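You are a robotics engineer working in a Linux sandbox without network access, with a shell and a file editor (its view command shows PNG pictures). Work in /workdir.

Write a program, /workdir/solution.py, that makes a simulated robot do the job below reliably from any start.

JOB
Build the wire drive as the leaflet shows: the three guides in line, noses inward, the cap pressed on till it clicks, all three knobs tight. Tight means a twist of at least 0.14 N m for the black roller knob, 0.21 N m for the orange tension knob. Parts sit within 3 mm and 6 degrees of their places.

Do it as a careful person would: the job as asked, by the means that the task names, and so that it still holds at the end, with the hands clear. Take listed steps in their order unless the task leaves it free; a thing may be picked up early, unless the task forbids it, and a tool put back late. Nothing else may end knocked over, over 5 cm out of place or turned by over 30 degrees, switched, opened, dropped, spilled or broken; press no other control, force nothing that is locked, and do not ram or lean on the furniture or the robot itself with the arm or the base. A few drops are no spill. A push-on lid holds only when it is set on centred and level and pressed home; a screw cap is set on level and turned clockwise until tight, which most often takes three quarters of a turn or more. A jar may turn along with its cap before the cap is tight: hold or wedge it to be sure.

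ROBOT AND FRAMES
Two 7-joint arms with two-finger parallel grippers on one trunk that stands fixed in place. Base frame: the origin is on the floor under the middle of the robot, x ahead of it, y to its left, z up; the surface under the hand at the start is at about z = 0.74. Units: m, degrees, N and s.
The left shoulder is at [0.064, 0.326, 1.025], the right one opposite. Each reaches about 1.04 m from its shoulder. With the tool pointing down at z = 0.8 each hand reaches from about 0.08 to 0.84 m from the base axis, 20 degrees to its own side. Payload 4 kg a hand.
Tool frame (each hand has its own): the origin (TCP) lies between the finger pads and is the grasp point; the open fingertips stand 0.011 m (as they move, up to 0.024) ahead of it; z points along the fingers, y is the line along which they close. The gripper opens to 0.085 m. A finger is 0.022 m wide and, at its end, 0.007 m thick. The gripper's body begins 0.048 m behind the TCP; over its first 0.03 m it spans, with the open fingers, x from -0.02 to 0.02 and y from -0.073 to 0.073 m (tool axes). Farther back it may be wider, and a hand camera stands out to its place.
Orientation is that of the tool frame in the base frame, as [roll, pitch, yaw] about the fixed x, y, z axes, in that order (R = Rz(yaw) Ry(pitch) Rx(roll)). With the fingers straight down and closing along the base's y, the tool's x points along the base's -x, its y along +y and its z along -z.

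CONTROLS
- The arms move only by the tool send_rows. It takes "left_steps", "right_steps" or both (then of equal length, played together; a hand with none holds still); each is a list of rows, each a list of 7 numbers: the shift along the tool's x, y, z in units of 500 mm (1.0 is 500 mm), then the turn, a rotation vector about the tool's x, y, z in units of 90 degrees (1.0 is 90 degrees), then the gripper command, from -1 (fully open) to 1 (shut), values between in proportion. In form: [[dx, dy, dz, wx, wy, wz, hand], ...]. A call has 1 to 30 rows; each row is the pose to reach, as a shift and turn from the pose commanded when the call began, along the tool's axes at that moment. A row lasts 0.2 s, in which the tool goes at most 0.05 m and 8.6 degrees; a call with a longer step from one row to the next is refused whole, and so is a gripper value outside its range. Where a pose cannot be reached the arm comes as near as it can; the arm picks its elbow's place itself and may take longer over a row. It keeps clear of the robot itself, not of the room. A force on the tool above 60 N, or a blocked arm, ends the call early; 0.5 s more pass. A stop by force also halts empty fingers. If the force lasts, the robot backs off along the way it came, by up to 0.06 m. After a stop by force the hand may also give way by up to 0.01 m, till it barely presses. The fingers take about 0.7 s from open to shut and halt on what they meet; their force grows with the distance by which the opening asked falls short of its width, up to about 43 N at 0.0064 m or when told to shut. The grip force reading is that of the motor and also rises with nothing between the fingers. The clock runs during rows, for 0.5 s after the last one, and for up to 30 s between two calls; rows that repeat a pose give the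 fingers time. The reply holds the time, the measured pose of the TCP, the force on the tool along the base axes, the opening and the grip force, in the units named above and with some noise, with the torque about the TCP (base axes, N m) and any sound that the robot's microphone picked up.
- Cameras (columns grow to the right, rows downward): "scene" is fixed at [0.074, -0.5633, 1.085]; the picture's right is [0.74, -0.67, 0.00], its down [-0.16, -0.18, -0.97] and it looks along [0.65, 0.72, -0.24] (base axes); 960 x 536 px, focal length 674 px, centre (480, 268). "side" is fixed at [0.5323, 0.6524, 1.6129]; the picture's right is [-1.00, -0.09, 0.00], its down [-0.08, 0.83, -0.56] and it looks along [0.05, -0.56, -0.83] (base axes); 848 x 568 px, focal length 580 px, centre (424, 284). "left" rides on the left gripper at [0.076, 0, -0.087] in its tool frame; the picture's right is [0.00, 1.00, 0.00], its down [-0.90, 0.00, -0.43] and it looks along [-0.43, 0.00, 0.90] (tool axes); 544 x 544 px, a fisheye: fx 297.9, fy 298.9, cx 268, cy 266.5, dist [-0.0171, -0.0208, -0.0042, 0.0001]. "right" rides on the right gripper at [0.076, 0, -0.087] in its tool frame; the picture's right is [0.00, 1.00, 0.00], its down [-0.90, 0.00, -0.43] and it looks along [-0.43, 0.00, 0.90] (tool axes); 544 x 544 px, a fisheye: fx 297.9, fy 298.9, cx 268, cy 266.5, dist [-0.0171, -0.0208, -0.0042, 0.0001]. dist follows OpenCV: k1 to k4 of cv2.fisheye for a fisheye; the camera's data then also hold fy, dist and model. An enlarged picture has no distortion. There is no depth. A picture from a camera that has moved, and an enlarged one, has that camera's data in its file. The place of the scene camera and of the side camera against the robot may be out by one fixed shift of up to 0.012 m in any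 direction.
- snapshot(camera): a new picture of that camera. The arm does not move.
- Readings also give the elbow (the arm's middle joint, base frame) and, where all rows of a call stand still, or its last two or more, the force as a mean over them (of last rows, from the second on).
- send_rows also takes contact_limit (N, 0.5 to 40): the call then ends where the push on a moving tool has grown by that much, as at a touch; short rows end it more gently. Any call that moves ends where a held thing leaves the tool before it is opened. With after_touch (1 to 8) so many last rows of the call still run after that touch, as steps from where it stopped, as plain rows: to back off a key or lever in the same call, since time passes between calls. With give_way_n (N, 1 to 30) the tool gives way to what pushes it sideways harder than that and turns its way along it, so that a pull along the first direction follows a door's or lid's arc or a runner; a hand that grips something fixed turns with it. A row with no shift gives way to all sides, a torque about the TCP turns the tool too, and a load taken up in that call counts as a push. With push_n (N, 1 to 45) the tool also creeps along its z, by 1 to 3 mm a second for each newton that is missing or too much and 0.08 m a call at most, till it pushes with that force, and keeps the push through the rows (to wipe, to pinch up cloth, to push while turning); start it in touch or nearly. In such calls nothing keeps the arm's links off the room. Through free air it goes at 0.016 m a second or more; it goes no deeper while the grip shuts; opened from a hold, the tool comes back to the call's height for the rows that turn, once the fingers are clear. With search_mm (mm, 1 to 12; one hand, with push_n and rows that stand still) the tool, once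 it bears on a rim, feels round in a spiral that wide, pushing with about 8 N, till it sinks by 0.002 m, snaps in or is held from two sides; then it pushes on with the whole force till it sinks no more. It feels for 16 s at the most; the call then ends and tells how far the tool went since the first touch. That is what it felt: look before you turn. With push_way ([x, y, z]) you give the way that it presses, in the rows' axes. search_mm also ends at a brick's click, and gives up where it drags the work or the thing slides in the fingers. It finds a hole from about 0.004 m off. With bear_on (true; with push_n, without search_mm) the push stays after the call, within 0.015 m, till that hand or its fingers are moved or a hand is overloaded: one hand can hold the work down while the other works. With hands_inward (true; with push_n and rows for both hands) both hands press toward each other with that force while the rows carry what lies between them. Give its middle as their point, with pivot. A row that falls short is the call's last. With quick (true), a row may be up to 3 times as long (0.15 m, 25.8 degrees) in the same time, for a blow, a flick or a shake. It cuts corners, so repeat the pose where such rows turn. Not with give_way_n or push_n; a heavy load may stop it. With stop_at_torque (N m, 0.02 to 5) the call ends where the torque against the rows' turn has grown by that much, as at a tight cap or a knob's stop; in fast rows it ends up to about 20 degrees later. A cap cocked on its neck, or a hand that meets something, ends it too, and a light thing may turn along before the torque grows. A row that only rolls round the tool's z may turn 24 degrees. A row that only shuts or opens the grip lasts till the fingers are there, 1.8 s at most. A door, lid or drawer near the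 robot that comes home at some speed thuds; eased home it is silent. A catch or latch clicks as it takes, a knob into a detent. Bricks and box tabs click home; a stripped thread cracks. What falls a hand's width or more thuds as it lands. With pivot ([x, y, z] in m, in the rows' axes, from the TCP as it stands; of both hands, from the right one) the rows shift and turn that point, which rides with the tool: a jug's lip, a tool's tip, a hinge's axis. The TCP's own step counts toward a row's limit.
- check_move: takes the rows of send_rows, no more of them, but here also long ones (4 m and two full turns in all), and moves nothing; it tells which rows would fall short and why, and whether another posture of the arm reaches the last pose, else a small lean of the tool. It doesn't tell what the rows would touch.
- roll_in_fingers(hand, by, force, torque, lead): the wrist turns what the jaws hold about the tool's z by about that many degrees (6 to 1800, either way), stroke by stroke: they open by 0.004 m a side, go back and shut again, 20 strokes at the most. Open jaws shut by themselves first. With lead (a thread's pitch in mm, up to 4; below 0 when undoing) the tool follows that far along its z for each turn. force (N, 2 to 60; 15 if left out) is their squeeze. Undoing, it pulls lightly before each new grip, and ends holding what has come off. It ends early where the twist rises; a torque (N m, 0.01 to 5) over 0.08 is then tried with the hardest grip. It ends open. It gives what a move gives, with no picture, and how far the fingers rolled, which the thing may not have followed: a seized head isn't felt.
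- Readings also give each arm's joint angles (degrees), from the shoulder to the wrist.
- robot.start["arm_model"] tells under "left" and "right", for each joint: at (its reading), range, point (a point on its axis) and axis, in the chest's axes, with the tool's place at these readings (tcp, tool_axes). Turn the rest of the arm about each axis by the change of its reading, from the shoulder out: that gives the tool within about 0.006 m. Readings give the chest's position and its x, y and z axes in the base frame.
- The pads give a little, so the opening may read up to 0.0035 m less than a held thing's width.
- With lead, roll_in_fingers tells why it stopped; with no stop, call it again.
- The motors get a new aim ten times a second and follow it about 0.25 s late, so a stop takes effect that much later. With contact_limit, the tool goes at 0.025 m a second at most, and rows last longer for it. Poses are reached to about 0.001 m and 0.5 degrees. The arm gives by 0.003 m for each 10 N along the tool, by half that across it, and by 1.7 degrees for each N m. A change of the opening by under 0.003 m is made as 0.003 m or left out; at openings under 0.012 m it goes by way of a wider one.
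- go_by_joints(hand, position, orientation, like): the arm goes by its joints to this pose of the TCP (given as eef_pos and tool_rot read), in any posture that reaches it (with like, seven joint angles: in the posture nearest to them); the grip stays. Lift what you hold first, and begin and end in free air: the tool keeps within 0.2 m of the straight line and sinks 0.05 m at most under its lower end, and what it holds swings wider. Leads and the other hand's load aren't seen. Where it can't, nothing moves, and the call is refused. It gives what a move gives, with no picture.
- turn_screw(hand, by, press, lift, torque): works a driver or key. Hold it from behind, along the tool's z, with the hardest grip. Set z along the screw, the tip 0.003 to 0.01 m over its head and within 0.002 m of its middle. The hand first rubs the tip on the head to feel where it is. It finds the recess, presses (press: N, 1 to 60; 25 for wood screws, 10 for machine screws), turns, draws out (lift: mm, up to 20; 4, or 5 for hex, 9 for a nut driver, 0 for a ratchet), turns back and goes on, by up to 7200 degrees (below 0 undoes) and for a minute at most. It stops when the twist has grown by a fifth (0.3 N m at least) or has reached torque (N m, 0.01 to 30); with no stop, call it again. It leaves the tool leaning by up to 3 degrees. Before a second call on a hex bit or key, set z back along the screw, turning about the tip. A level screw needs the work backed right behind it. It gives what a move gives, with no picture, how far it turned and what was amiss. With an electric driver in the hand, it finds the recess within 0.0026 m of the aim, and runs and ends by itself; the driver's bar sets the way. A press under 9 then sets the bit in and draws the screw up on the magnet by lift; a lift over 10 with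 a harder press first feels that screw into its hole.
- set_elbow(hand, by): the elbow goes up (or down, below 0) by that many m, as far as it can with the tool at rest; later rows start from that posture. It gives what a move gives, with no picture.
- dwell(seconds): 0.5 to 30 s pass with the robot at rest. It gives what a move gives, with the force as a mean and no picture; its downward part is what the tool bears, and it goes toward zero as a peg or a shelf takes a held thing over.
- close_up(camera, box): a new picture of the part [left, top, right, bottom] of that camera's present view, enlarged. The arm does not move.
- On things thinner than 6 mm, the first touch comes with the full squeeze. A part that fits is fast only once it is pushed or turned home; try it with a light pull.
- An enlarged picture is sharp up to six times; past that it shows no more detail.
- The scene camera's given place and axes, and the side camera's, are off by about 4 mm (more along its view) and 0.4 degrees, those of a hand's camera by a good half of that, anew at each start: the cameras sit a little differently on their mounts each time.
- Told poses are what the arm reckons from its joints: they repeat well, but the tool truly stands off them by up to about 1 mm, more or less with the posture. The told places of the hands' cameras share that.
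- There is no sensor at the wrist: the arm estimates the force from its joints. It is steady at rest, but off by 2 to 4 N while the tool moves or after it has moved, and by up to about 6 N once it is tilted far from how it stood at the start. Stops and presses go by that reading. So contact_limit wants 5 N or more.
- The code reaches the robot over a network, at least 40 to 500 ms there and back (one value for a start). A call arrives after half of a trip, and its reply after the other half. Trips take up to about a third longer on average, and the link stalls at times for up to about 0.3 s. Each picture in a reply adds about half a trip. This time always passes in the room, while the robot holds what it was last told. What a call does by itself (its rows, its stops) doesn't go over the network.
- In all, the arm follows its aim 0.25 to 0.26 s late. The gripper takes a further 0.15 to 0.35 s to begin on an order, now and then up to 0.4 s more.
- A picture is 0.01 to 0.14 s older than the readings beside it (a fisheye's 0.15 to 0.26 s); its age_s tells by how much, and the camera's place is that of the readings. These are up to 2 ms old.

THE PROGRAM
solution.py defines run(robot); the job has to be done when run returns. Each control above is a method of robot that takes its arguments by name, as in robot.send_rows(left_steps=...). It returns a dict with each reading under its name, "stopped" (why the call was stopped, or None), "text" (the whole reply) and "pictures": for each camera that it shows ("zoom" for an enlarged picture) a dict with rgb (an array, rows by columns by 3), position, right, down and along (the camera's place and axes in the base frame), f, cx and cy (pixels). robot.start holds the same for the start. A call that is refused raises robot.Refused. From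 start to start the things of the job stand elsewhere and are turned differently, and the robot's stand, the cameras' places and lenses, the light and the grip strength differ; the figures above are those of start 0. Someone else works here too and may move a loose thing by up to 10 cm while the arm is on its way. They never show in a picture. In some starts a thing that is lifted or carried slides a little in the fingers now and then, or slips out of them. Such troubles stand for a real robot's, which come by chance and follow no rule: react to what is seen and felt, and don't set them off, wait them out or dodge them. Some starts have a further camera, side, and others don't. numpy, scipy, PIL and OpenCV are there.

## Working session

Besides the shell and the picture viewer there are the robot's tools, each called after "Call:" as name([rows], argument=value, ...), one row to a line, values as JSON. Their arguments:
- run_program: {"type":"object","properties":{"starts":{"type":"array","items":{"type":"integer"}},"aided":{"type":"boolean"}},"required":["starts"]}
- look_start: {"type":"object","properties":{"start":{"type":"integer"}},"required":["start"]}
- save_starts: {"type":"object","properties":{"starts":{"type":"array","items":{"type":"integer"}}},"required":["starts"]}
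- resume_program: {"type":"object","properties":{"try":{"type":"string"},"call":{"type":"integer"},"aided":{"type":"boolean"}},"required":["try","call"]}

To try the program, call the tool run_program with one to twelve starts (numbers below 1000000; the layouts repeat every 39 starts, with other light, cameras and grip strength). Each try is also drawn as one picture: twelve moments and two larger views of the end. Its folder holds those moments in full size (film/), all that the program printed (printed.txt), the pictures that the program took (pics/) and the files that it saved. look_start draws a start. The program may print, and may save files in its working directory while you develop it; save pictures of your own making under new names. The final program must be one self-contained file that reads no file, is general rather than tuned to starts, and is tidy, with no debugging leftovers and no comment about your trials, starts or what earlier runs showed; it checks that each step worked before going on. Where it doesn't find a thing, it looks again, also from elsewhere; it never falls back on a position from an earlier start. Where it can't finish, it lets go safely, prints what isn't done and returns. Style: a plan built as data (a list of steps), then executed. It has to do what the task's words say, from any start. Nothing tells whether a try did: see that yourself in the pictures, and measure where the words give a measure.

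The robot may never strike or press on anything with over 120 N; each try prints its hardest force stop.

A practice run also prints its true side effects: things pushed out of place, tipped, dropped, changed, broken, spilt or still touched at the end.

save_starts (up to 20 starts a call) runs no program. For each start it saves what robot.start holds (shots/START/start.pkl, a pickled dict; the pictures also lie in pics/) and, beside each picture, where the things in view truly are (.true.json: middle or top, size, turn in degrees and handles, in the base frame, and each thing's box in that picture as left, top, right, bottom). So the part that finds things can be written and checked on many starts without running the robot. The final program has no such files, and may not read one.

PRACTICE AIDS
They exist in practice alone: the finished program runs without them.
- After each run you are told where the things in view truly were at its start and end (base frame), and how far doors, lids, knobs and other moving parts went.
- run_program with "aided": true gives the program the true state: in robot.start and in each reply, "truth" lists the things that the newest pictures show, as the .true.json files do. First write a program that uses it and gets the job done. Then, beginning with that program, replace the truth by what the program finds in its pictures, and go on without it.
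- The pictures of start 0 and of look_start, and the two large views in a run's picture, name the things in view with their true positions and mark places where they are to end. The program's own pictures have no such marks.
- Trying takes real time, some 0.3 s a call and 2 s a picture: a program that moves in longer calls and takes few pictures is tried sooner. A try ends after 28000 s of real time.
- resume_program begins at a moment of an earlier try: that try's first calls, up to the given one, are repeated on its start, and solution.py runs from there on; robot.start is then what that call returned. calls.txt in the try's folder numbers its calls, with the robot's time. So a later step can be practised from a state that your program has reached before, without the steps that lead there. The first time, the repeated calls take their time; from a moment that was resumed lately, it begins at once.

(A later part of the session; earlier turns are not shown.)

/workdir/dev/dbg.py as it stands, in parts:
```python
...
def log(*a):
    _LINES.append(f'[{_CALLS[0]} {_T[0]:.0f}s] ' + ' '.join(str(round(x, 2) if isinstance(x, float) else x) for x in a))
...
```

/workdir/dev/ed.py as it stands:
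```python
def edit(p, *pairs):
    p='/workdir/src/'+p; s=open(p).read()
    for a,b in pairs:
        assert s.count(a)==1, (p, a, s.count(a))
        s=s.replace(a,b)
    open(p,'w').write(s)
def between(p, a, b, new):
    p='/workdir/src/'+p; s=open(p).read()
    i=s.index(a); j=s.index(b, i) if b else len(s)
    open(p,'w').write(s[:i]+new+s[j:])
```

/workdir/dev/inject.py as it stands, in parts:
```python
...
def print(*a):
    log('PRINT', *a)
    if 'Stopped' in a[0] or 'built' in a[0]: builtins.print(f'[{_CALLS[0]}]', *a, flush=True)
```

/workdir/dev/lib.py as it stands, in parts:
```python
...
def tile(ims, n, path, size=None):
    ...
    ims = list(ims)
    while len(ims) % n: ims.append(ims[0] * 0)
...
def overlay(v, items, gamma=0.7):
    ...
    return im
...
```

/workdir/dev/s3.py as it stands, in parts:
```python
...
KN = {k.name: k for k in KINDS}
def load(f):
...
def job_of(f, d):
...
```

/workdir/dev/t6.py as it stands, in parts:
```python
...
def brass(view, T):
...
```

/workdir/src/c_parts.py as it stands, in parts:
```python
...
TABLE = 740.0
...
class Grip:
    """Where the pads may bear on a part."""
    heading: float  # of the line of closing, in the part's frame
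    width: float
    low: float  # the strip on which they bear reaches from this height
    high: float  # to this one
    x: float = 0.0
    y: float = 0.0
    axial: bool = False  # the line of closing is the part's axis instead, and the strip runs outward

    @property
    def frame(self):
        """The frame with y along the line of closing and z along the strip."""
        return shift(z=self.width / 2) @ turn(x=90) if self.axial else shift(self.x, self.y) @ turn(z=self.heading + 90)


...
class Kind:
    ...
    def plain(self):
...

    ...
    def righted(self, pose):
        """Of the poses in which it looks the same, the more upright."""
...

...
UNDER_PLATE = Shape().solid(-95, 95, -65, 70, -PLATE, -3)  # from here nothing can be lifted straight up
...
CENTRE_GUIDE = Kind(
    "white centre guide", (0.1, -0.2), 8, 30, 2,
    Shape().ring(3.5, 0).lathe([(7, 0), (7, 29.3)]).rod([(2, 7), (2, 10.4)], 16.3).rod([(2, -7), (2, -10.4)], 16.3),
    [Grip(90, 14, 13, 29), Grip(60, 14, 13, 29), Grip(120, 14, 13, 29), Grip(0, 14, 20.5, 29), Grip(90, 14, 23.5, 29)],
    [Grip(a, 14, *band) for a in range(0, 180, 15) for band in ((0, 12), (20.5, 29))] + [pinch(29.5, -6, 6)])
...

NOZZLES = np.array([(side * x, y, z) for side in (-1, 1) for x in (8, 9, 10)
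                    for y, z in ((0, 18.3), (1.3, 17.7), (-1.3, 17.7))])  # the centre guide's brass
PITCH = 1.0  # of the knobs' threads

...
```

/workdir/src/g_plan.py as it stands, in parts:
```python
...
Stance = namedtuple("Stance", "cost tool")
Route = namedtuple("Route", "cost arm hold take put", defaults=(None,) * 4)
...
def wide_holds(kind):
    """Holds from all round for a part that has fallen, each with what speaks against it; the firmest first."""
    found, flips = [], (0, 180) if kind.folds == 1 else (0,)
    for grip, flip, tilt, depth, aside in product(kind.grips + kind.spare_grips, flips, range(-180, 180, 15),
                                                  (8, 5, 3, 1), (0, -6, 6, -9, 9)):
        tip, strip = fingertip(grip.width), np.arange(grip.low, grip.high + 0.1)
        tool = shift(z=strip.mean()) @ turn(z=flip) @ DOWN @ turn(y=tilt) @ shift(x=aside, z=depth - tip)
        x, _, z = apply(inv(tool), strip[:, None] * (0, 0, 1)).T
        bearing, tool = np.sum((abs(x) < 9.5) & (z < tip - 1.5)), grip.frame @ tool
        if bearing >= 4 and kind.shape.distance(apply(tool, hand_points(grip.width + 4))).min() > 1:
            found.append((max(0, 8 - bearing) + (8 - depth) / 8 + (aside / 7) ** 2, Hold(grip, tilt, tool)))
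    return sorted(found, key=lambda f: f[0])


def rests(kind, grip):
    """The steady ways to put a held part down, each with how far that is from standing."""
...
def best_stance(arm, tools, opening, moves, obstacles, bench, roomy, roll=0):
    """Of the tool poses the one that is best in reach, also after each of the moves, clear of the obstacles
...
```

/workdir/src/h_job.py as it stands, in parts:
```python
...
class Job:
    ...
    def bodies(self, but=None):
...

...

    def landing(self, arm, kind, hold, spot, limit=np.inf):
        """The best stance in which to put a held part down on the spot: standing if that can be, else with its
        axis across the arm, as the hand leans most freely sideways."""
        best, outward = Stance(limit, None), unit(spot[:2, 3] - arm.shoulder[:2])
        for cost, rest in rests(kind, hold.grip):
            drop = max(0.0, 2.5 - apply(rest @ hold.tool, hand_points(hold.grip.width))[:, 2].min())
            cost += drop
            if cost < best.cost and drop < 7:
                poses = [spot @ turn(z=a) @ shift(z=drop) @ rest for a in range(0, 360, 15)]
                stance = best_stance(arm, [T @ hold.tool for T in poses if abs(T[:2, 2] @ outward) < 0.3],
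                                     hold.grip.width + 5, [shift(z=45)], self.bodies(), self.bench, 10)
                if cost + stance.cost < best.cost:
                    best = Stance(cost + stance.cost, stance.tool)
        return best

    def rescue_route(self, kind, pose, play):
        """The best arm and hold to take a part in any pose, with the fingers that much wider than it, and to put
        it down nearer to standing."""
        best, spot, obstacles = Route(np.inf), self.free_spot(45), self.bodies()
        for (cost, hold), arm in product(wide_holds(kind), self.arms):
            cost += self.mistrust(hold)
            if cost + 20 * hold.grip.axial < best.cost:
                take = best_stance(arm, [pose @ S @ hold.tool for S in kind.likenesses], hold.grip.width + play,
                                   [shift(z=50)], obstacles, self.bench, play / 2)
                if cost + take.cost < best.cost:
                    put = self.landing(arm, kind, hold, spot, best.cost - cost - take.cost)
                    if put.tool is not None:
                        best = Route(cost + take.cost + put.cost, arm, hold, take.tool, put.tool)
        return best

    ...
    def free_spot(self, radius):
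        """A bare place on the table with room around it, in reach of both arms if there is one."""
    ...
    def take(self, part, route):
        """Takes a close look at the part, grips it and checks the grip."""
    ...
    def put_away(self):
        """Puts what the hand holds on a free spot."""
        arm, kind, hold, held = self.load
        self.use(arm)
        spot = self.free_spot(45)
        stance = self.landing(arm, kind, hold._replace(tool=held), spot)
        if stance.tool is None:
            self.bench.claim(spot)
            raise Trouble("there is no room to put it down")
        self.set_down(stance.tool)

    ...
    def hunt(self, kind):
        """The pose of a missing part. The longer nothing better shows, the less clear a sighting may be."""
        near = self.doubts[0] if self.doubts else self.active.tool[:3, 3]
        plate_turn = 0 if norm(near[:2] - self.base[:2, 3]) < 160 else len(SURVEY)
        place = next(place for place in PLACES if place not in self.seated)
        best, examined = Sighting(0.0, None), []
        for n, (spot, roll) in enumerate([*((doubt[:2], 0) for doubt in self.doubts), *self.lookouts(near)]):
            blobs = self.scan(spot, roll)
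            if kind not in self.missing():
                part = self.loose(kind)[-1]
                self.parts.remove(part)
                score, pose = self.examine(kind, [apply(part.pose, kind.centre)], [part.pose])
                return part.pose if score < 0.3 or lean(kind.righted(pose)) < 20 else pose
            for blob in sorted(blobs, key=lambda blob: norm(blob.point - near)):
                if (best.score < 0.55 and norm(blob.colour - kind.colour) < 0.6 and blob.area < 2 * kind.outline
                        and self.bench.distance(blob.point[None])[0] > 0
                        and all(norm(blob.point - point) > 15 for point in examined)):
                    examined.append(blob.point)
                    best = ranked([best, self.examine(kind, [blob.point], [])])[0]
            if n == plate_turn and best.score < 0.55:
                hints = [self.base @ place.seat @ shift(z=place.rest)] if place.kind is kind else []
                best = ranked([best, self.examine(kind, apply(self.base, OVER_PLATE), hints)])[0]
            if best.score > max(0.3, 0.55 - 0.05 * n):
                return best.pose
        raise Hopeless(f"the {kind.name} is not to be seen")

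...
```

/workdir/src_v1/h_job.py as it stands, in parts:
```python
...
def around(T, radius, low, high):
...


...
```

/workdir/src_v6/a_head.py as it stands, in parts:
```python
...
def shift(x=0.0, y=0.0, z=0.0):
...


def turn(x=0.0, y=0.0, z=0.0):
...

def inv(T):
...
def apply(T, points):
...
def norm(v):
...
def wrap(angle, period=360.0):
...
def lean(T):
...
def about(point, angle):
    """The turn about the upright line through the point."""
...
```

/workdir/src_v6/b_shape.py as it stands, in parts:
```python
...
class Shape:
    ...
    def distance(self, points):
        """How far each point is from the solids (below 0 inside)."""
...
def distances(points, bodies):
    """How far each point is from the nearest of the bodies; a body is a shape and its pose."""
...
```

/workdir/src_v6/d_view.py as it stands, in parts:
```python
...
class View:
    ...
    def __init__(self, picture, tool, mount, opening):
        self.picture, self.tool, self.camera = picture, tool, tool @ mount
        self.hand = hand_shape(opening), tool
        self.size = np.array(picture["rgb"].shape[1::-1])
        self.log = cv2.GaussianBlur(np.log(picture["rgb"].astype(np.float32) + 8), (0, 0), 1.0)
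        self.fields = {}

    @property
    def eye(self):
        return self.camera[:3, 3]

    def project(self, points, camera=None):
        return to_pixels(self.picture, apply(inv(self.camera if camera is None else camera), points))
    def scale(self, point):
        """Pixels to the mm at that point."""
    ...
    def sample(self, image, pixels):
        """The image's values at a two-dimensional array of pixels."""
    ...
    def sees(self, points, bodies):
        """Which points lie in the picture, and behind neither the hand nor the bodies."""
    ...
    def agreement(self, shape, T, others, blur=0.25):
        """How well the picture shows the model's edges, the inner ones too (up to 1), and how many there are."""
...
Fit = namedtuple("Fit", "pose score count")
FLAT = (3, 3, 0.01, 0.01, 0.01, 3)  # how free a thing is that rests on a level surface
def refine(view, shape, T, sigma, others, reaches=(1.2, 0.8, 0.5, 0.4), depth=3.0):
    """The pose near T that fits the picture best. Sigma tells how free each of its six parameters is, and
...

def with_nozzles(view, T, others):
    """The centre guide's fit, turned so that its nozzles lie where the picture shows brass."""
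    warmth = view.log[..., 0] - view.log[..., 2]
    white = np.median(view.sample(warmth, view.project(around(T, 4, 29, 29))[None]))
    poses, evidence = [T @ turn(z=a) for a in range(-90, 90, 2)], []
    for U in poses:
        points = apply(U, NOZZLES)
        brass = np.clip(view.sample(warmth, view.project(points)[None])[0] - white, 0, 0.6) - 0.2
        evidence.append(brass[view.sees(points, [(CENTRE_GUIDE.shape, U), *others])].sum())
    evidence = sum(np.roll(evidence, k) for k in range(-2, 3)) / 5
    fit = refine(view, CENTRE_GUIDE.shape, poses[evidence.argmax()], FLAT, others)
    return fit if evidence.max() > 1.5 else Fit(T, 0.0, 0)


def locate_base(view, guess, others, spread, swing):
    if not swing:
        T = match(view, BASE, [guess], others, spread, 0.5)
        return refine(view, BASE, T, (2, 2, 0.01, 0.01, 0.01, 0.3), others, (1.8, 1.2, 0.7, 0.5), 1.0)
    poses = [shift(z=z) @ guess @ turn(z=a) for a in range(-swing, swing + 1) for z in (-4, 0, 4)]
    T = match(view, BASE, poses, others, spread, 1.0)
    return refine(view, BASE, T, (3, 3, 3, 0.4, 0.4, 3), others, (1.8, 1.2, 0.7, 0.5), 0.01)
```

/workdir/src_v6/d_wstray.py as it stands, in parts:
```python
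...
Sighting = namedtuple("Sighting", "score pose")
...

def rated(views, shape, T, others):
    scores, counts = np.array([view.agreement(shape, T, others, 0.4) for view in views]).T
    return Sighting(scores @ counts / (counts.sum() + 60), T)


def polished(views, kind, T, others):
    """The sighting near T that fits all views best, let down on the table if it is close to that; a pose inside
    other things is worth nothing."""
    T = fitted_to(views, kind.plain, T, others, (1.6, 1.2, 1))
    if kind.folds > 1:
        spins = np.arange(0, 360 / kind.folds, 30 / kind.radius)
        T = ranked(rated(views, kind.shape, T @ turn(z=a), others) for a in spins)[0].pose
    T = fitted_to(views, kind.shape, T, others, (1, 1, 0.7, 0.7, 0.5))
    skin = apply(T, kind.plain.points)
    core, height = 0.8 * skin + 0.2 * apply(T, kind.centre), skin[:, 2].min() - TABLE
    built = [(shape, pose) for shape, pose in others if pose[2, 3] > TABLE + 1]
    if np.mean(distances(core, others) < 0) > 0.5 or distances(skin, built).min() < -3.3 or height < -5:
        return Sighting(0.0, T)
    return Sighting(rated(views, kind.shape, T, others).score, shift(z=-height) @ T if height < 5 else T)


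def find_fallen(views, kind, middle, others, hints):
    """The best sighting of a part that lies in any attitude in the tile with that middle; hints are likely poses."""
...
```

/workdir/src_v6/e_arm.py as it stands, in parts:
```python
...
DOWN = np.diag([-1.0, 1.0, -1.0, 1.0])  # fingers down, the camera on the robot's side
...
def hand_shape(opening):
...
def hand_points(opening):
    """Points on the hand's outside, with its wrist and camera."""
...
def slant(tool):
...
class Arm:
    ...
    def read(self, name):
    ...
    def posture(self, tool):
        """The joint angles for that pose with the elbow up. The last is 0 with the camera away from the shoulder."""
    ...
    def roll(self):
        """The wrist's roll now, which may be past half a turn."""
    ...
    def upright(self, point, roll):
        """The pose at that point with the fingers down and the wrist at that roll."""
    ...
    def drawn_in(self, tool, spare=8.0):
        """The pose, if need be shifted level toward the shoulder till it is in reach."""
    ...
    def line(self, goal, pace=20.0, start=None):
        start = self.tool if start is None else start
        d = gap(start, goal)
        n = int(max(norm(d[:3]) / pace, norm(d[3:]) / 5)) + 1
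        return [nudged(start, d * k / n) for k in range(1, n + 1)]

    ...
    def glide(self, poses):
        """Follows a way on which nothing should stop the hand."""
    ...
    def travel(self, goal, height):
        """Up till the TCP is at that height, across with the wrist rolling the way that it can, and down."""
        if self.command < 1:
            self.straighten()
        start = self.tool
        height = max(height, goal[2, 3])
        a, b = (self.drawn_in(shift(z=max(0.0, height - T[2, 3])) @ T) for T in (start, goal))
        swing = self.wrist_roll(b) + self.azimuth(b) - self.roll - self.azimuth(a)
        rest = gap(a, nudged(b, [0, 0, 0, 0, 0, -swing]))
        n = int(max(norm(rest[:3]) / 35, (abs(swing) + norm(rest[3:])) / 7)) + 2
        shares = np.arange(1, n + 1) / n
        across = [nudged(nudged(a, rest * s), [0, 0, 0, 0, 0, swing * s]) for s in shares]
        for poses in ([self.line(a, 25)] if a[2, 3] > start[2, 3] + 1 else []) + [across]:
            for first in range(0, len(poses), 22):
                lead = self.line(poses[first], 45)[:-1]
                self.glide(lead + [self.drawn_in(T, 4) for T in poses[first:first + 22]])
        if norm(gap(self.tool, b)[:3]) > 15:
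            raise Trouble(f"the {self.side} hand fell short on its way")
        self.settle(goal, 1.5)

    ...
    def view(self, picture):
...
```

```bash
cd /workdir; for d in runs/022_* runs/020_*; do echo $d $(grep -E "check_seat white" $d/log.txt | sed -E 's/.*guide ([0-9.]+) [0-9]+ \[.* (-?[0-9.]+) *\] depth.*/\2/' | tr '\n' ' '); done
```

```text
runs/022_start117 -1.07 -0.73
runs/022_start118 -1.53 -1.77
runs/022_start119 -1.51
runs/022_start120
runs/022_start121 -1.89 -2.15
runs/022_start122 0.84
runs/022_start123 2.31 1.92 2.16
runs/022_start124 2.33 0.22
runs/022_start125 0.38 0.09
runs/022_start126 -14.13 0.03 3.92 3.7
runs/022_start127
runs/022_start128 -6.02 -0.35 -0.07
runs/020_start40 2.64 2.14
runs/020_start42 -0.42 -0.36
runs/020_start43 0.27 0.19
runs/020_start45 1.25 1.22
runs/020_start46 -0.22 -0.17
runs/020_start48 -2.51 -3.31
runs/020_start50 -1.75 -1.51
runs/020_start51 1.04 -0.03
runs/020_start54 2.49 2.46
runs/020_start55 1.95 1.74
runs/020_start56 0.47 -0.04
runs/020_start57 -2.55 -2.62
```

```bash
cd /workdir; cat > /tmp/p.py <<'EOF'
exec(open('/workdir/dev/s3.py').read())
def one(f):
    d = load(f); kind = d['kind']
    if kind is not CENTRE_GUIDE or len(d['middles']) > 1: return None
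    views = d['tiles'][0]
    s = find_fallen(views, kind, d['middles'][0], d['others'], [])
    if s.score < 0.3: return None
    fl = polished(views, kind, s.pose @ shift(z=29.3) @ turn(x=180), d['others'])
    ims = []
    for v in views:
        im = overlay(v, [(kind.shape, s.pose, [])], 0.9); c = apply(s.pose, kind.centre)
        u = v.project(c).astype(int); h = int(v.scale(c) * 21)
        ims.append(im[max(0, u[1] - h):u[1] + h, max(0, u[0] - h):u[0] + h])
    return f"{f[-20:]} {s.score:.2f} flipped {fl.score:.2f} lean {lean(s.pose):.0f} nozzle elev {np.degrees(np.arcsin(s.pose[2,0])):.0f}", ims
from multiprocessing import Pool
ims = []
for r in Pool(2).imap(one, sorted(glob.glob('runs/022_start127/ex_*.pkl'))):
    if r: print(r[0], flush=True); ims += r[1]
tile(ims[:30], 6, '/tmp/a.png', 270)
EOF
OMP_NUM_THREADS=1 timeout 570 python3 /tmp/p.py
```

```text
start127/ex_0159.pkl 0.53 flipped 0.53 lean 90 nozzle elev -26
start127/ex_0170.pkl 0.36 flipped 0.00 lean 4 nozzle elev 2
start127/ex_0183.pkl 0.32 flipped 0.00 lean 165 nozzle elev 15
start127/ex_0255.pkl 0.59 flipped 0.53 lean 91 nozzle elev -27
start127/ex_0285.pkl 0.57 flipped 0.51 lean 88 nozzle elev -26
start127/ex_0324.pkl 0.54 flipped 0.51 lean 90 nozzle elev -6
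start127/ex_0370.pkl 0.51 flipped 0.47 lean 92 nozzle elev -6
start127/ex_0416.pkl 0.52 flipped 0.50 lean 92 nozzle elev -3
start127/ex_0460.pkl 0.68 flipped 0.61 lean 179 nozzle elev -0
start127/ex_0495.pkl 0.58 flipped 0.52 lean 91 nozzle elev 27
start127/ex_0542.pkl 0.58 flipped 0.54 lean 90 nozzle elev 26
start127/ex_0580.pkl 0.59 flipped 0.55 lean 89 nozzle elev 26
start127/ex_0616.pkl 0.54 flipped 0.49 lean 92 nozzle elev 10
start127/ex_0658.pkl 0.56 flipped 0.53 lean 85 nozzle elev -3
```

View /tmp/a.png

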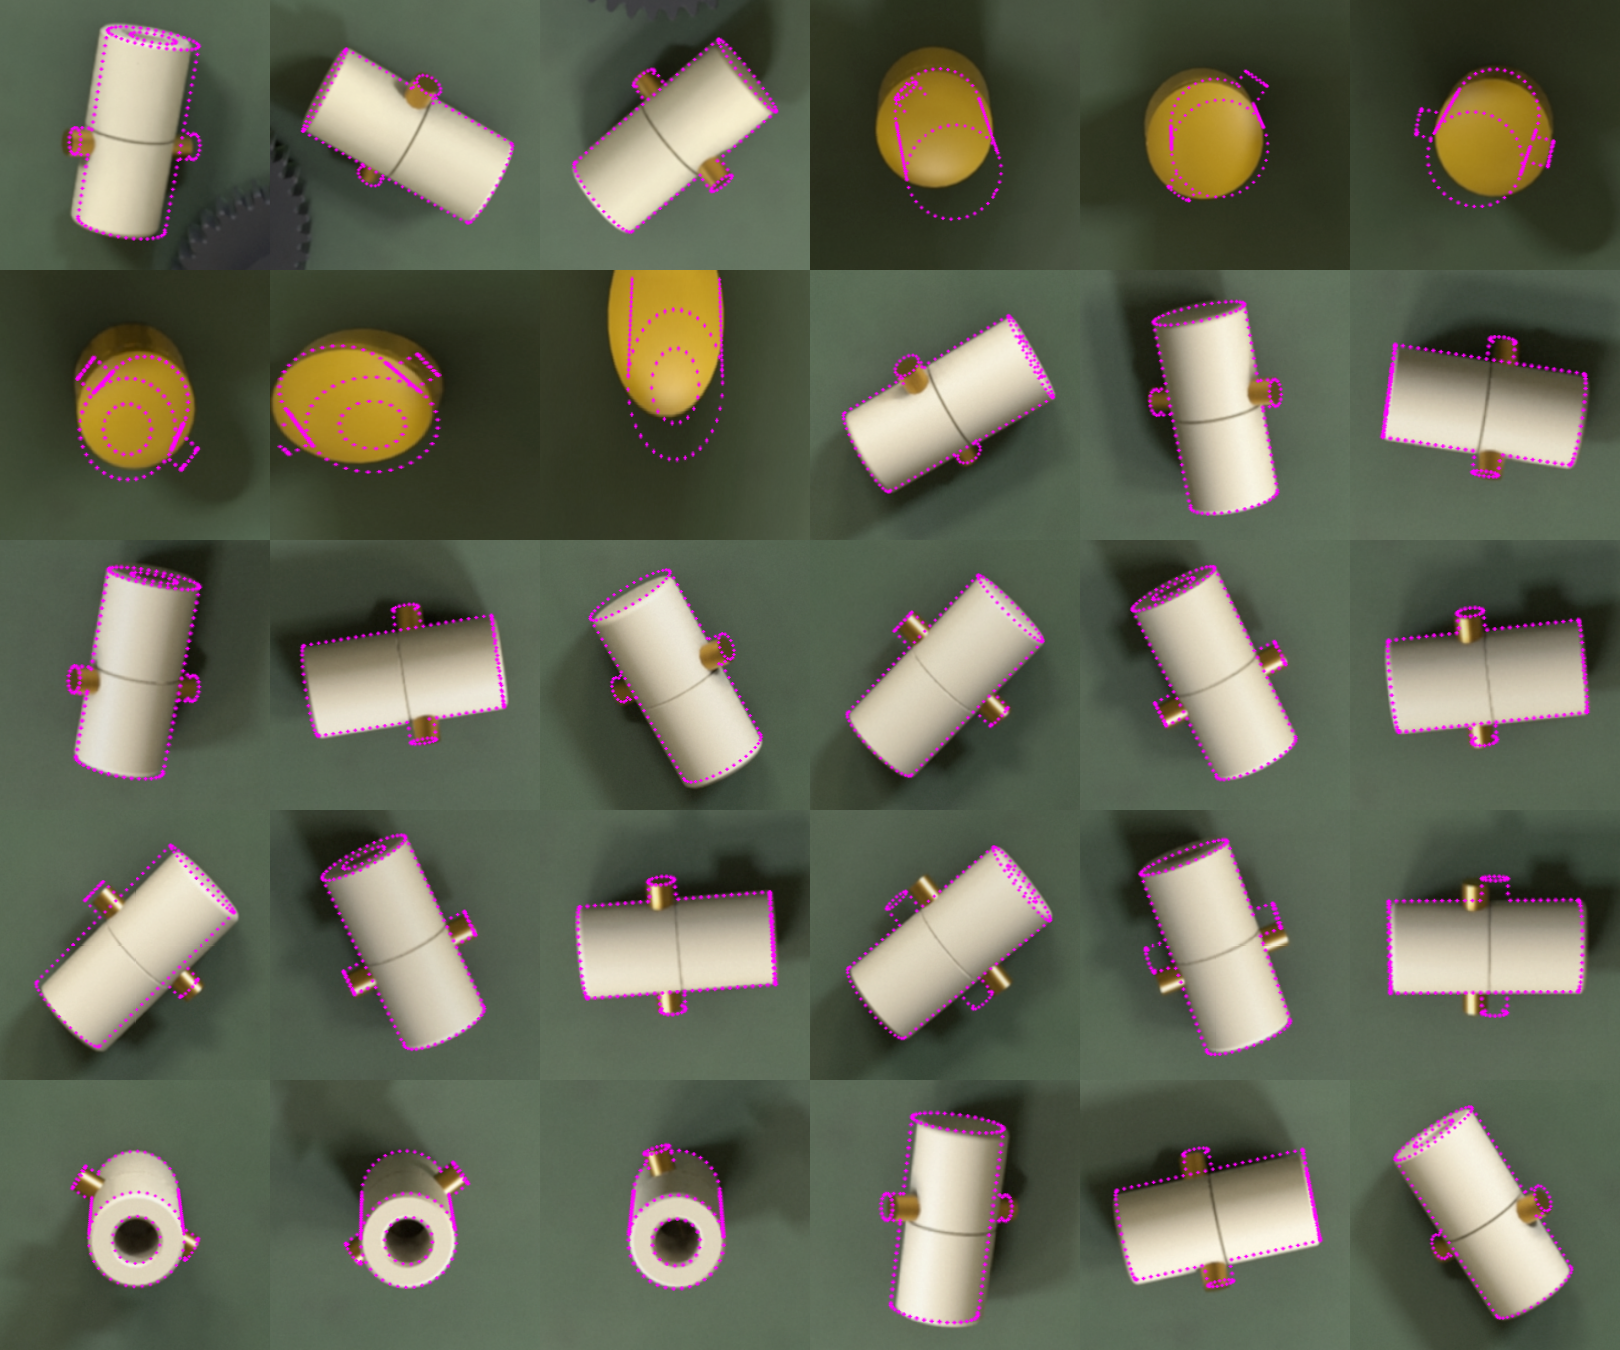

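```bash
cd /workdir; cat > /tmp/e.py <<'EOF'
exec(open('/workdir/dev/ed.py').read())
edit('d_view.py',
("""        self.fields = {}

""", """        self.fields = {}

    @cached_property
    def warmth(self):
        return self.log[..., 0] - self.log[..., 2]

"""))
between('d_view.py', "def with_nozzles", "def locate_base", '''def brassiness(view, T, points):
    """How much warmer than the white centre guide in that pose the picture is at points in its frame."""
    white = np.median(view.sample(view.warmth, view.project(around(T, 3, 24, 28))[None]))
    return np.clip(view.sample(view.warmth, view.project(apply(T, points))[None])[0] - white, 0, 0.6)


def with_nozzles(view, T, others):
    """The centre guide's fit, turned so that its nozzles lie where the picture shows brass."""
    poses = [T @ turn(z=a) for a in range(-90, 90, 2)]
    evidence = [(brassiness(view, U, NOZZLE_TOPS) - 0.2)
                @ view.sees(apply(U, NOZZLE_TOPS), [(CENTRE_GUIDE.shape, U), *others]) for U in poses]
    evidence = sum(np.roll(evidence, k) for k in range(-2, 3)) / 5
    fit = refine(view, CENTRE_GUIDE.shape, poses[evidence.argmax()], FLAT, others)
    return fit if evidence.max() > 1.5 else Fit(T, 0.0, 0)


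''')
edit('c_parts.py',
("""NOZZLES = np.array([(side * x, y, z) for side in (-1, 1) for x in (8, 9, 10)
                    for y, z in ((0, 18.3), (1.3, 17.7), (-1.3, 17.7))])  # the centre guide's brass
""", """NOZZLES = np.array([(x, 0, 16.3) for x in (-10, -9, -8, 8, 9, 10)])  # the centre guide's brass
NOZZLE_TOPS = np.vstack([NOZZLES + way for way in ((0, 0, 2), (0, 1.3, 1.4), (0, -1.3, 1.4))])
"""))
edit('d_wstray.py',
("""def rated(views, shape, T, others):
    scores, counts = np.array([view.agreement(shape, T, others, 0.4) for view in views]).T
    return Sighting(scores @ counts / (counts.sum() + 60), T)
""", """def rated(views, kind, T, others):
    scores, counts = np.array([view.agreement(kind.shape, T, others, 0.4) for view in views]).T
    score = scores @ counts / (counts.sum() + 60)
    if kind is CENTRE_GUIDE:  # little else tells its ends apart
        score += 0.5 * np.mean([brassiness(view, T, NOZZLES) for view in views]) - 0.15
    return Sighting(score, T)
"""),
("rated(views, kind.shape, T @ turn(z=a), others)", "rated(views, kind, T @ turn(z=a), others)"),
("rated(views, kind.shape, T, others).score", "rated(views, kind, T, others).score"))
edit('g_plan.py',
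("""        if bearing >= 4 and kind.shape.distance(apply(tool, hand_points(grip.width + 4))).min() > 1:
""", """        if (bearing >= 4 and kind.shape.distance(apply(tool, hand_points(grip.width + 4))).min() > 1
                and hand_shape(grip.width + 4).distance(apply(inv(tool), kind.shape.points)).min() > 0):
"""))
edit('c_parts.py',
("""    @property
    def likenesses(self):
""", """    def squared(self, pose):
        \"\"\"A lying round part's pose, spun a little so that some of its grips close on a level line.\"\"\"
        spin = np.degrees(np.arctan2(-pose[2, 0], pose[2, 1]))
        if self.folds == 1 or abs(pose[2, 2]) > 0.5:
            return pose
        return pose @ turn(z=wrap(spin, 15) if self.folds else spin)

    @property
    def likenesses(self):
"""))
edit('e_arm.py',
("n = int(max(norm(d[:3]) / pace, norm(d[3:]) / 5)) + 1", "n = int(max(norm(d[:3]) / pace, norm(d[3:]) / 7.5)) + 1"),
("""                lead = self.line(poses[first], 45)[:-1]
                self.glide(lead + [self.drawn_in(T, 4) for T in poses[first:first + 22]])
""", """                stops = [self.tool] + [self.drawn_in(T, 4) for T in poses[first:first + 22]]
                self.glide([T for here, there in zip(stops, stops[1:]) for T in self.line(there, 45, here)])
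"""))
edit('h_job.py',
("""                return part.pose if score < 0.3 or lean(kind.righted(pose)) < 20 else pose
""", """                upright = kind.righted(pose)
                return part.pose if score < 0.3 or lean(upright) < 20 and upright[2, 3] < TABLE + 6 else pose
"""),
("""        best, spot, obstacles = Route(np.inf), self.free_spot(45), self.bodies()
""", """        best, spot, obstacles, pose = Route(np.inf), self.free_spot(45), self.bodies(), kind.squared(pose)
"""))
EOF
python3 /tmp/e.py; sed -i 's/^tile.*//' /tmp/p.py; sed -i 's/start127/start12[07]/' /tmp/p.py; OMP_NUM_THREADS=1 timeout 570 python3 /tmp/p.py
cat > /tmp/q.py <<'EOF'
exec(open('/workdir/dev/s3.py').read())
f = 'runs/022_start127/ex_0255.pkl'
d = load(f); job = job_of(f, d); job.parts = []
def one(seed):
    rng = np.random.default_rng(seed)
    kind = KN[sys.argv[1]]
    c = (rng.uniform(440, 470), rng.uniform(-220, -150)) if seed % 2 else (rng.uniform(400, 800), rng.choice([-1, 1]) * rng.uniform(200, 400) + 90)
    pose = turn(z=rng.uniform(0, 360)) @ turn(x=90 + rng.normal() * 2) @ turn(z=rng.uniform(-28, 28) if kind is CENTRE_GUIDE else rng.uniform(0, 360)) @ shift(*-kind.centre)
    pose = shift(c[0], c[1], 740 - apply(pose, kind.plain.points)[:, 2].min()) @ pose
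    t = time.time(); r = job.rescue_route(kind, pose, 8)
    return f'{np.round(c)} cost {r.cost:.1f} {time.time() - t:.0f}s ' + (f'{r.arm.side} {r.hold.grip.heading} {r.hold.grip.low} {r.hold.grip.axial} tilt {r.hold.tilt} slants {slant(r.take):.0f} {slant(r.put):.0f} to lean {lean(r.put @ inv(r.hold.tool)):.0f}' if r.arm else '')
from multiprocessing import Pool
for r in Pool(2).imap(one, range(int(sys.argv[2]))): print(r, flush=True)
EOF
```

```text
start120/ex_0150.pkl 0.69 flipped 0.42 lean 91 nozzle elev 26
start120/ex_0183.pkl 0.74 flipped 0.46 lean 89 nozzle elev 7
start120/ex_0208.pkl 0.78 flipped 0.49 lean 90 nozzle elev 7
start120/ex_0238.pkl 0.76 flipped 0.48 lean 91 nozzle elev 6
start120/ex_0275.pkl 0.74 flipped 0.50 lean 91 nozzle elev 7
start120/ex_0340.pkl 0.73 flipped 0.44 lean 89 nozzle elev 9
start120/ex_0385.pkl 0.66 flipped 0.35 lean 91 nozzle elev -6
start120/ex_0427.pkl 0.69 flipped 0.35 lean 89 nozzle elev 1
start120/ex_0471.pkl 0.64 flipped 0.35 lean 93 nozzle elev -26
start120/ex_0507.pkl 0.77 flipped 0.41 lean 88 nozzle elev -26
start120/ex_0550.pkl 0.68 flipped 0.37 lean 90 nozzle elev -26
start120/ex_0591.pkl 0.67 flipped 0.38 lean 88 nozzle elev -26
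start120/ex_0634.pkl 0.68 flipped 0.40 lean 90 nozzle elev -26
start120/ex_0676.pkl 0.68 flipped 0.38 lean 93 nozzle elev -26
start120/ex_0714.pkl 0.69 flipped 0.41 lean 92 nozzle elev -25
start120/ex_0750.pkl 0.72 flipped 0.38 lean 91 nozzle elev -25
start127/ex_0159.pkl 0.66 flipped 0.39 lean 90 nozzle elev -26
start127/ex_0170.pkl 0.31 flipped 0.16 lean 110 nozzle elev 57
start127/ex_0255.pkl 0.72 flipped 0.38 lean 92 nozzle elev -11
start127/ex_0285.pkl 0.71 flipped 0.42 lean 88 nozzle elev -26
start127/ex_0324.pkl 0.69 flipped 0.37 lean 90 nozzle elev -6
start127/ex_0370.pkl 0.63 flipped 0.35 lean 92 nozzle elev -6
start127/ex_0416.pkl 0.65 flipped 0.33 lean 90 nozzle elev -7
start127/ex_0460.pkl 0.73 flipped 0.62 lean 179 nozzle elev 0
start127/ex_0495.pkl 0.70 flipped 0.42 lean 91 nozzle elev 27
start127/ex_0542.pkl 0.71 flipped 0.46 lean 90 nozzle elev 26
start127/ex_0580.pkl 0.73 flipped 0.47 lean 89 nozzle elev 26
start127/ex_0616.pkl 0.69 flipped 0.41 lean 92 nozzle elev 10
start127/ex_0658.pkl 0.70 flipped 0.38 lean 85 nozzle elev -16
```

```bash
cd /workdir; OMP_NUM_THREADS=1 timeout 570 python3 /tmp/q.py "white centre guide" 24
```

```text
[655. 298.] cost 22.0 8s left 150 0 False tilt 75 slants 14 15 to lean 90
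[ 455. -153.] cost 8.9 8s right 15 20.5 False tilt -30 slants 57 30 to lean 0
[ 505. -273.] cost 9.9 1s right 165 20.5 False tilt -45 slants 49 45 to lean 0
[ 443. -203.] cost 10.2 2s left 30 20.5 False tilt -30 slants 59 30 to lean 0
[777. 485.] cost 23.0 1s left 0 20.5 False tilt -105 slants 18 15 to lean 90
[ 464. -163.] cost 21.9 2s right 30 0 False tilt 75 slants 16 15 to lean 90
[615. 364.] cost 21.3 1s left 0 -6 True tilt -180 slants 3 0 to lean 90
[ 459. -157.] cost 8.9 2s left 15 20.5 False tilt -45 slants 43 45 to lean 0
[ 531. -174.] cost 5.5 1s left 0 20.5 False tilt -30 slants 55 30 to lean 0
[ 466. -200.] cost 10.8 1s right 165 20.5 False tilt 45 slants 46 45 to lean 0
[ 782. -276.] cost 23.4 1s right 15 0 False tilt 90 slants 0 0 to lean 90
[ 444. -185.] cost 10.4 1s right 15 20.5 False tilt 45 slants 44 45 to lean 0
[500. 328.] cost 21.6 1s left 0 -6 True tilt -180 slants 15 0 to lean 90
[ 466. -160.] cost 10.6 2s left 30 20.5 False tilt -30 slants 60 30 to lean 0
[732. 431.] cost 20.9 1s left 0 -6 True tilt -180 slants 1 0 to lean 90
[ 461. -163.] cost 7.7 2s left 0 20.5 False tilt -45 slants 43 45 to lean 0
[627. 309.] cost 21.8 1s left 30 0 False tilt 75 slants 19 15 to lean 90
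[ 465. -209.] cost 9.7 1s right 15 20.5 False tilt 45 slants 42 45 to lean 0
[ 560. -166.] cost 8.6 1s right 0 20.5 False tilt -45 slants 49 45 to lean 0
[ 453. -155.] cost 10.3 1s right 15 20.5 False tilt 45 slants 44 45 to lean 0
[ 512. -134.] cost 21.9 2s right 30 0 False tilt 75 slants 16 15 to lean 90
[ 463. -178.] cost 20.9 1s left 0 -6 True tilt -180 slants 3 0 to lean 90
[547. 308.] cost 21.9 1s left 150 0 False tilt -90 slants 3 0 to lean 90
[ 461. -175.] cost 8.1 1s right 165 20.5 False tilt -30 slants 55 30 to lean 0
```

```bash
cd /workdir; cat > /tmp/q2.py <<'EOF'
exec(open('/workdir/dev/s3.py').read())
f = 'runs/022_start127/ex_0255.pkl'
d = load(f); job = job_of(f, d); job.parts = []
def one(a):
    kind = KN[sys.argv[1]]; out = f'top toward {a:4d}:'
    for spin in (-26, -10, 0):
        c = (455, -195)
        pose = turn(z=a + 90) @ turn(x=90) @ turn(z=spin) @ shift(*-kind.centre)
        pose = shift(c[0], c[1], 740 - apply(pose, kind.plain.points)[:, 2].min()) @ pose
        r = job.rescue_route(kind, pose, 8)
        out += f' | {r.cost:5.1f} {r.arm.side[0]} {slant(r.take):2.0f} {r.arm.posture(r.take)[3:].round()}'
    return out
from multiprocessing import Pool
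for r in Pool(2).imap(one, range(0, 360, 15)): print(r, flush=True)
EOF
OMP_NUM_THREADS=1 timeout 570 python3 /tmp/q2.py "white centre guide"
```

```text
top toward    0: |  21.7 r 15 [ 98.   5.  51. -12.] |  10.3 r 45 [ 56.   9.  98. -10.] |  10.3 r 45 [ 56.   9.  98. -10.]
top toward   15: |  21.6 r 15 [98.  1. 52. -3.] |  10.5 r 45 [ 53.   2. 101.  -2.] |  10.5 r 45 [ 53.   2. 101.  -2.]
top toward   30: |  21.7 r 15 [98. -3. 51.  7.] |  10.5 r 45 [ 54.  -5. 100.   6.] |  10.5 r 45 [ 54.  -5. 100.   6.]
top toward   45: |  10.2 l 60 [  41.  -56.   87. -126.] |   8.2 l 45 [  50.  -45.   76. -122.] |   8.2 l 45 [  50.  -45.   76. -122.]
top toward   60: |  21.8 r 15 [101. -12.  48.  27.] |   8.7 l 45 [  70.  -55.   59. -124.] |   8.7 l 45 [  70.  -55.   59. -124.]
top toward   75: |  12.5 r 60 [  60.  -29.  100. -156.] |   9.5 l 45 [  86.  -71.   46. -129.] |   9.5 l 45 [  86.  -71.   46. -129.]
top toward   90: |  11.5 r 60 [  73.  -36.   89. -156.] |   9.6 r 45 [ 85. -32.  73.  26.] |   9.6 r 45 [ 85. -32.  73.  26.]
top toward  105: |  12.0 r 60 [  87.  -44.   78. -158.] |   9.6 r 45 [ 96. -41.  64.  26.] |   9.6 r 45 [ 96. -41.  64.  26.]
top toward  120: |  13.3 r 60 [ 101.  -56.   69. -164.] |  10.2 r 45 [108. -54.  55.  23.] |  10.2 r 45 [108. -54.  55.  23.]
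top toward  135: |  21.7 l 30 [ 37.  28.  82. -62.] |  11.1 r 45 [120. -72.  47.  14.] |  11.1 r 45 [120. -72.  47.  14.]
top toward  150: |  21.9 l  0 [48.  0. 67. 23.] |  20.9 l 15 [ 38.  13.  79. -57.] |  21.0 l  0 [ 53.  -0.  64. -67.]
top toward  165: |  21.9 l  0 [49.  0. 66. 37.] |  21.7 l 15 [ 28.  11.  88. -45.] |  20.9 l  0 [ 53.  -0.  64. -52.]
top toward  180: |  22.0 l  0 [50.  0. 66. 52.] |   9.4 l 45 [ 85.  69.  47. 129.] |   9.4 l 45 [ 85.  69.  47. 129.]
top toward  195: |  10.7 l 60 [ 66.  66.  71. 135.] |   8.6 l 45 [ 68.  54.  61. 124.] |   8.6 l 45 [ 68.  54.  61. 124.]
top toward  210: |  10.1 l 60 [ 39.  55.  89. 125.] |   8.1 l 45 [ 48.  45.  77. 121.] |   8.1 l 45 [ 48.  45.  77. 121.]
top toward  225: |  22.0 l 15 [ 48.  15.  70. -70.] |  21.4 r 15 [103.  18.  43. -40.] |  20.7 l  0 [53. -0. 64.  8.]
top toward  240: |  21.9 l 15 [ 41.  13.  78. -58.] |  21.4 r 15 [100.  13.  47. -31.] |  20.8 l  0 [53. -0. 64. 23.]
top toward  255: |  21.9 l 15 [ 34.  11.  85. -45.] |  21.3 r 15 [ 97.   9.  50. -22.] |  20.8 l  0 [53. -0. 64. 38.]
top toward  270: |  21.9 l  0 [ 49.  -0.  67. -36.] |  10.6 r 45 [114.  62.  51. -19.] |  10.6 r 45 [114.  62.  51. -19.]
top toward  285: |  12.6 r 60 [ 94.  50.  73. 161.] |   9.9 r 45 [102.  47.  59. -25.] |   9.9 r 45 [102.  47.  59. -25.]
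top toward  300: |  11.6 r 60 [ 80.  40.  83. 157.] |   9.6 r 45 [ 91.  37.  68. -27.] |   9.6 r 45 [ 91.  37.  68. -27.]
top toward  315: |  11.9 r 60 [ 67.  32.  94. 156.] |   9.6 r 45 [ 80.  29.  78. -25.] |   9.6 r 45 [ 80.  29.  78. -25.]
top toward  330: |  21.8 l 30 [ 68. -38.  53.  75.] |   9.5 r 45 [ 70.  22.  86. -22.] |   9.5 r 45 [ 70.  22.  86. -22.]
top toward  345: |  21.7 r 15 [100.  10.  49. -22.] |   9.8 r 45 [ 62.  15.  93. -17.] |   9.8 r 45 [ 62.  15.  93. -17.]
```

```bash
cd /workdir; cat > /tmp/e.py <<'EOF'
exec(open('/workdir/dev/ed.py').read())
between('h_job.py', "    def landing(self", "    def rescue_route", '''    def approaches(self, spot):
        """The level directions from which a hand can lean far over to take what lies on the spot."""
        ways = [spot @ turn(z=a) for a in range(0, 360, 15)]
        tools = [[T @ shift(z=5) @ turn(y=60) @ DOWN @ turn(z=flip) @ shift(x=9, z=-25) for flip in (0, 180)] for T in ways]
        costs = np.array([min(best_stance(arm, pair, 22, [shift(z=50)], self.bodies(), self.bench, 4).cost
                              for arm in self.arms) for pair in tools])
        costs = np.minimum(costs, 20)
        costs += (np.roll(costs, 1) + np.roll(costs, -1)) / 2
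        return np.array([T[:3, 0] for T, cost in zip(ways, costs) if cost <= np.percentile(costs, 25)])

    def landing(self, arm, kind, hold, spot, approaches, limit=np.inf):
        """The best stance in which to put a held part down on the spot: standing if that can be, else with its
        top toward one of the approaches, so that it can be stood up next."""
        best = Stance(limit, None)
        for cost, rest in rests(kind, hold.grip):
            drop = max(0.0, 2.5 - apply(rest @ hold.tool, hand_points(hold.grip.width))[:, 2].min())
            cost += drop
            if cost < best.cost and drop < 7:
                poses = [spot @ turn(z=a) @ shift(z=drop) @ rest for a in range(0, 360, 15)]
                poses = [T for T in poses if abs(T[2, 2]) > 0.5 or max(approaches @ T[:3, 2]) > 0.99]
                stance = best_stance(arm, [T @ hold.tool for T in poses], hold.grip.width + 5, [shift(z=45)],
                                     self.bodies(), self.bench, 10)
                if cost + stance.cost < best.cost:
                    best = Stance(cost + stance.cost, stance.tool)
        return best

''')
edit('h_job.py',
("""kind.squared(pose)
""", """kind.squared(pose)
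        approaches = self.approaches(spot)
"""),
("self.landing(arm, kind, hold, spot, best.cost - cost - take.cost)", "self.landing(arm, kind, hold, spot, approaches, best.cost - cost - take.cost)"),
("self.landing(arm, kind, hold._replace(tool=held), spot)", "self.landing(arm, kind, hold._replace(tool=held), spot, self.approaches(spot))"))
EOF
python3 /tmp/e.py
cat > /tmp/q.py <<'EOF'
exec(open('/workdir/dev/s3.py').read())
fs = [sorted(glob.glob(f'runs/022_start{n}/ex_*.pkl'))[0] for n in range(117, 129)]
def one(seed):
    rng = np.random.default_rng(seed)
    f = fs[seed % 12]; d = load(f); job = job_of(f, d)
    kind = KN[sys.argv[1 + seed % (len(sys.argv) - 2)]]
    while True:
        c = (rng.uniform(400, 800), rng.uniform(-300, 500))
        if distances(np.array([[*c, 750]]), job.bodies() + [(UNDER_PLATE, job.base)])[0] > 45: break
    pose = turn(z=rng.uniform(0, 360)) @ turn(x=90 + rng.normal() * 2 if rng.random() < 0.8 else 180) @ turn(z=rng.uniform(-28, 28) if kind is CENTRE_GUIDE else rng.choice([0, 90, 180]) if kind.folds == 1 else rng.uniform(0, 360)) @ shift(*-kind.centre)
    pose = shift(c[0], c[1], 740 - apply(pose, kind.plain.points)[:, 2].min()) @ pose
    out = f'{kind.name[-12:]} {np.round(c)} lean {lean(pose):.0f}'
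    for k in range(4):
        pose = kind.righted(pose)
        if lean(pose) < 12: break
        r = job.rescue_route(kind, pose, 8)
        if not r.arm: r = job.rescue_route(kind, pose, 3)
        if not r.arm: out += ' NONE'; break
        pose = r.put @ inv(r.hold.tool)
        pose = shift(z=740 - apply(pose, kind.plain.points)[:, 2].min()) @ about(pose[:3, 3], rng.normal() * 4) @ pose
        if kind is CENTRE_GUIDE and abs(pose[2, 2]) < 0.5:
            e = np.degrees(np.arctan2(pose[2, 0], pose[2, 1])); pose = pose @ turn(z=-wrap(e, 180) * 0 + 0)
        out += f' -> {r.cost:.0f} {r.arm.side[0]}{"A" if r.hold.grip.axial else ""} {slant(r.take):.0f}/{slant(r.put):.0f} lean {lean(pose):.0f} @{pose[:2, 3].round()}'
    return out
from multiprocessing import Pool
for r in Pool(2).imap(one, range(int(sys.argv[-1]))): print(r, flush=True)
EOF
OMP_NUM_THREADS=1 timeout 570 python3 /tmp/q.py "white centre guide" 24
```

```text
centre guide [ 416. -287.] lean 180 -> 25 r 45/45 lean 90 @[379.  11.] -> 5 r 45/45 lean 0 @[390.  -0.]
centre guide [731.  27.] lean 90 NONE
centre guide [505. -61.] lean 94 -> 10 l 49/45 lean 0 @[390. -70.]
centre guide [721. 166.] lean 86 -> 22 l 4/0 lean 90 @[ 442. -197.] -> 10 r 45/45 lean 0 @[ 450. -210.]
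centre guide [777. 109.] lean 87 -> 22 lA 15/15 lean 90 @[401. -11.] -> 9 r 45/45 lean 0 @[390.   0.]
centre guide [606. -71.] lean 89 -> 10 r 59/30 lean 0 @[390. 270.]
centre guide [615. -25.] lean 87 -> 21 r 12/15 lean 90 @[ 387. -208.] -> 8 l 45/45 lean 0 @[ 400. -200.]
centre guide [650. 418.] lean 89 -> 21 l 1/0 lean 90 @[554. 166.] -> 9 r 45/45 lean 0 @[540. 170.]
centre guide [531. 490.] lean 85 -> 21 l 10/15 lean 90 @[379. -79.] -> 10 r 45/45 lean 0 @[390. -90.]
centre guide [748. -71.] lean 92 NONE
centre guide [ 605. -191.] lean 180 -> 24 r 45/45 lean 90 @[379. -59.] -> 5 r 45/45 lean 0 @[390. -70.]
centre guide [451.  99.] lean 89 -> 11 r 59/30 lean 0 @[390.  50.]
centre guide [500. 457.] lean 93 -> 11 l 48/45 lean 0 @[390.   0.]
centre guide [746. 384.] lean 93 -> 22 l 3/0 lean 90 @[ 404. -216.] -> 10 l 60/30 lean 0 @[ 390. -220.]
centre guide [732. -11.] lean 180 -> 24 r 45/45 lean 90 @[379. -59.] -> 5 r 45/45 lean 0 @[390. -70.]
centre guide [677. 353.] lean 91 -> 22 l 1/0 lean 90 @[ 442. -197.] -> 10 r 45/45 lean 0 @[ 450. -210.]
centre guide [438. -22.] lean 91 -> 9 r 46/45 lean 0 @[390.   0.]
centre guide [ 738. -171.] lean 86 -> 8 l 41/45 lean 0 @[390. 270.]
centre guide [560. 274.] lean 94 -> 21 lA 4/0 lean 90 @[ 413. -192.] -> 8 l 45/45 lean 0 @[ 400. -200.]
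centre guide [568. 441.] lean 91 -> 22 l 16/15 lean 90 @[532. 183.] -> 9 r 45/45 lean 0 @[540. 170.]
centre guide [440. 489.] lean 90 -> 22 l 0/0 lean 90 @[ 398. -103.] -> 10 r 45/45 lean 0 @[390. -90.]
centre guide [712. 185.] lean 90 -> 11 r 60/30 lean 0 @[390.   0.]
centre guide [739. 120.] lean 94 -> 21 lA 4/0 lean 90 @[401. -59.] -> 8 l 45/45 lean 0 @[390. -70.]
centre guide [678. 213.] lean 91 -> 22 lA 1/15 lean 90 @[401.  61.] -> 10 l 45/45 lean 0 @[390.  50.]
```

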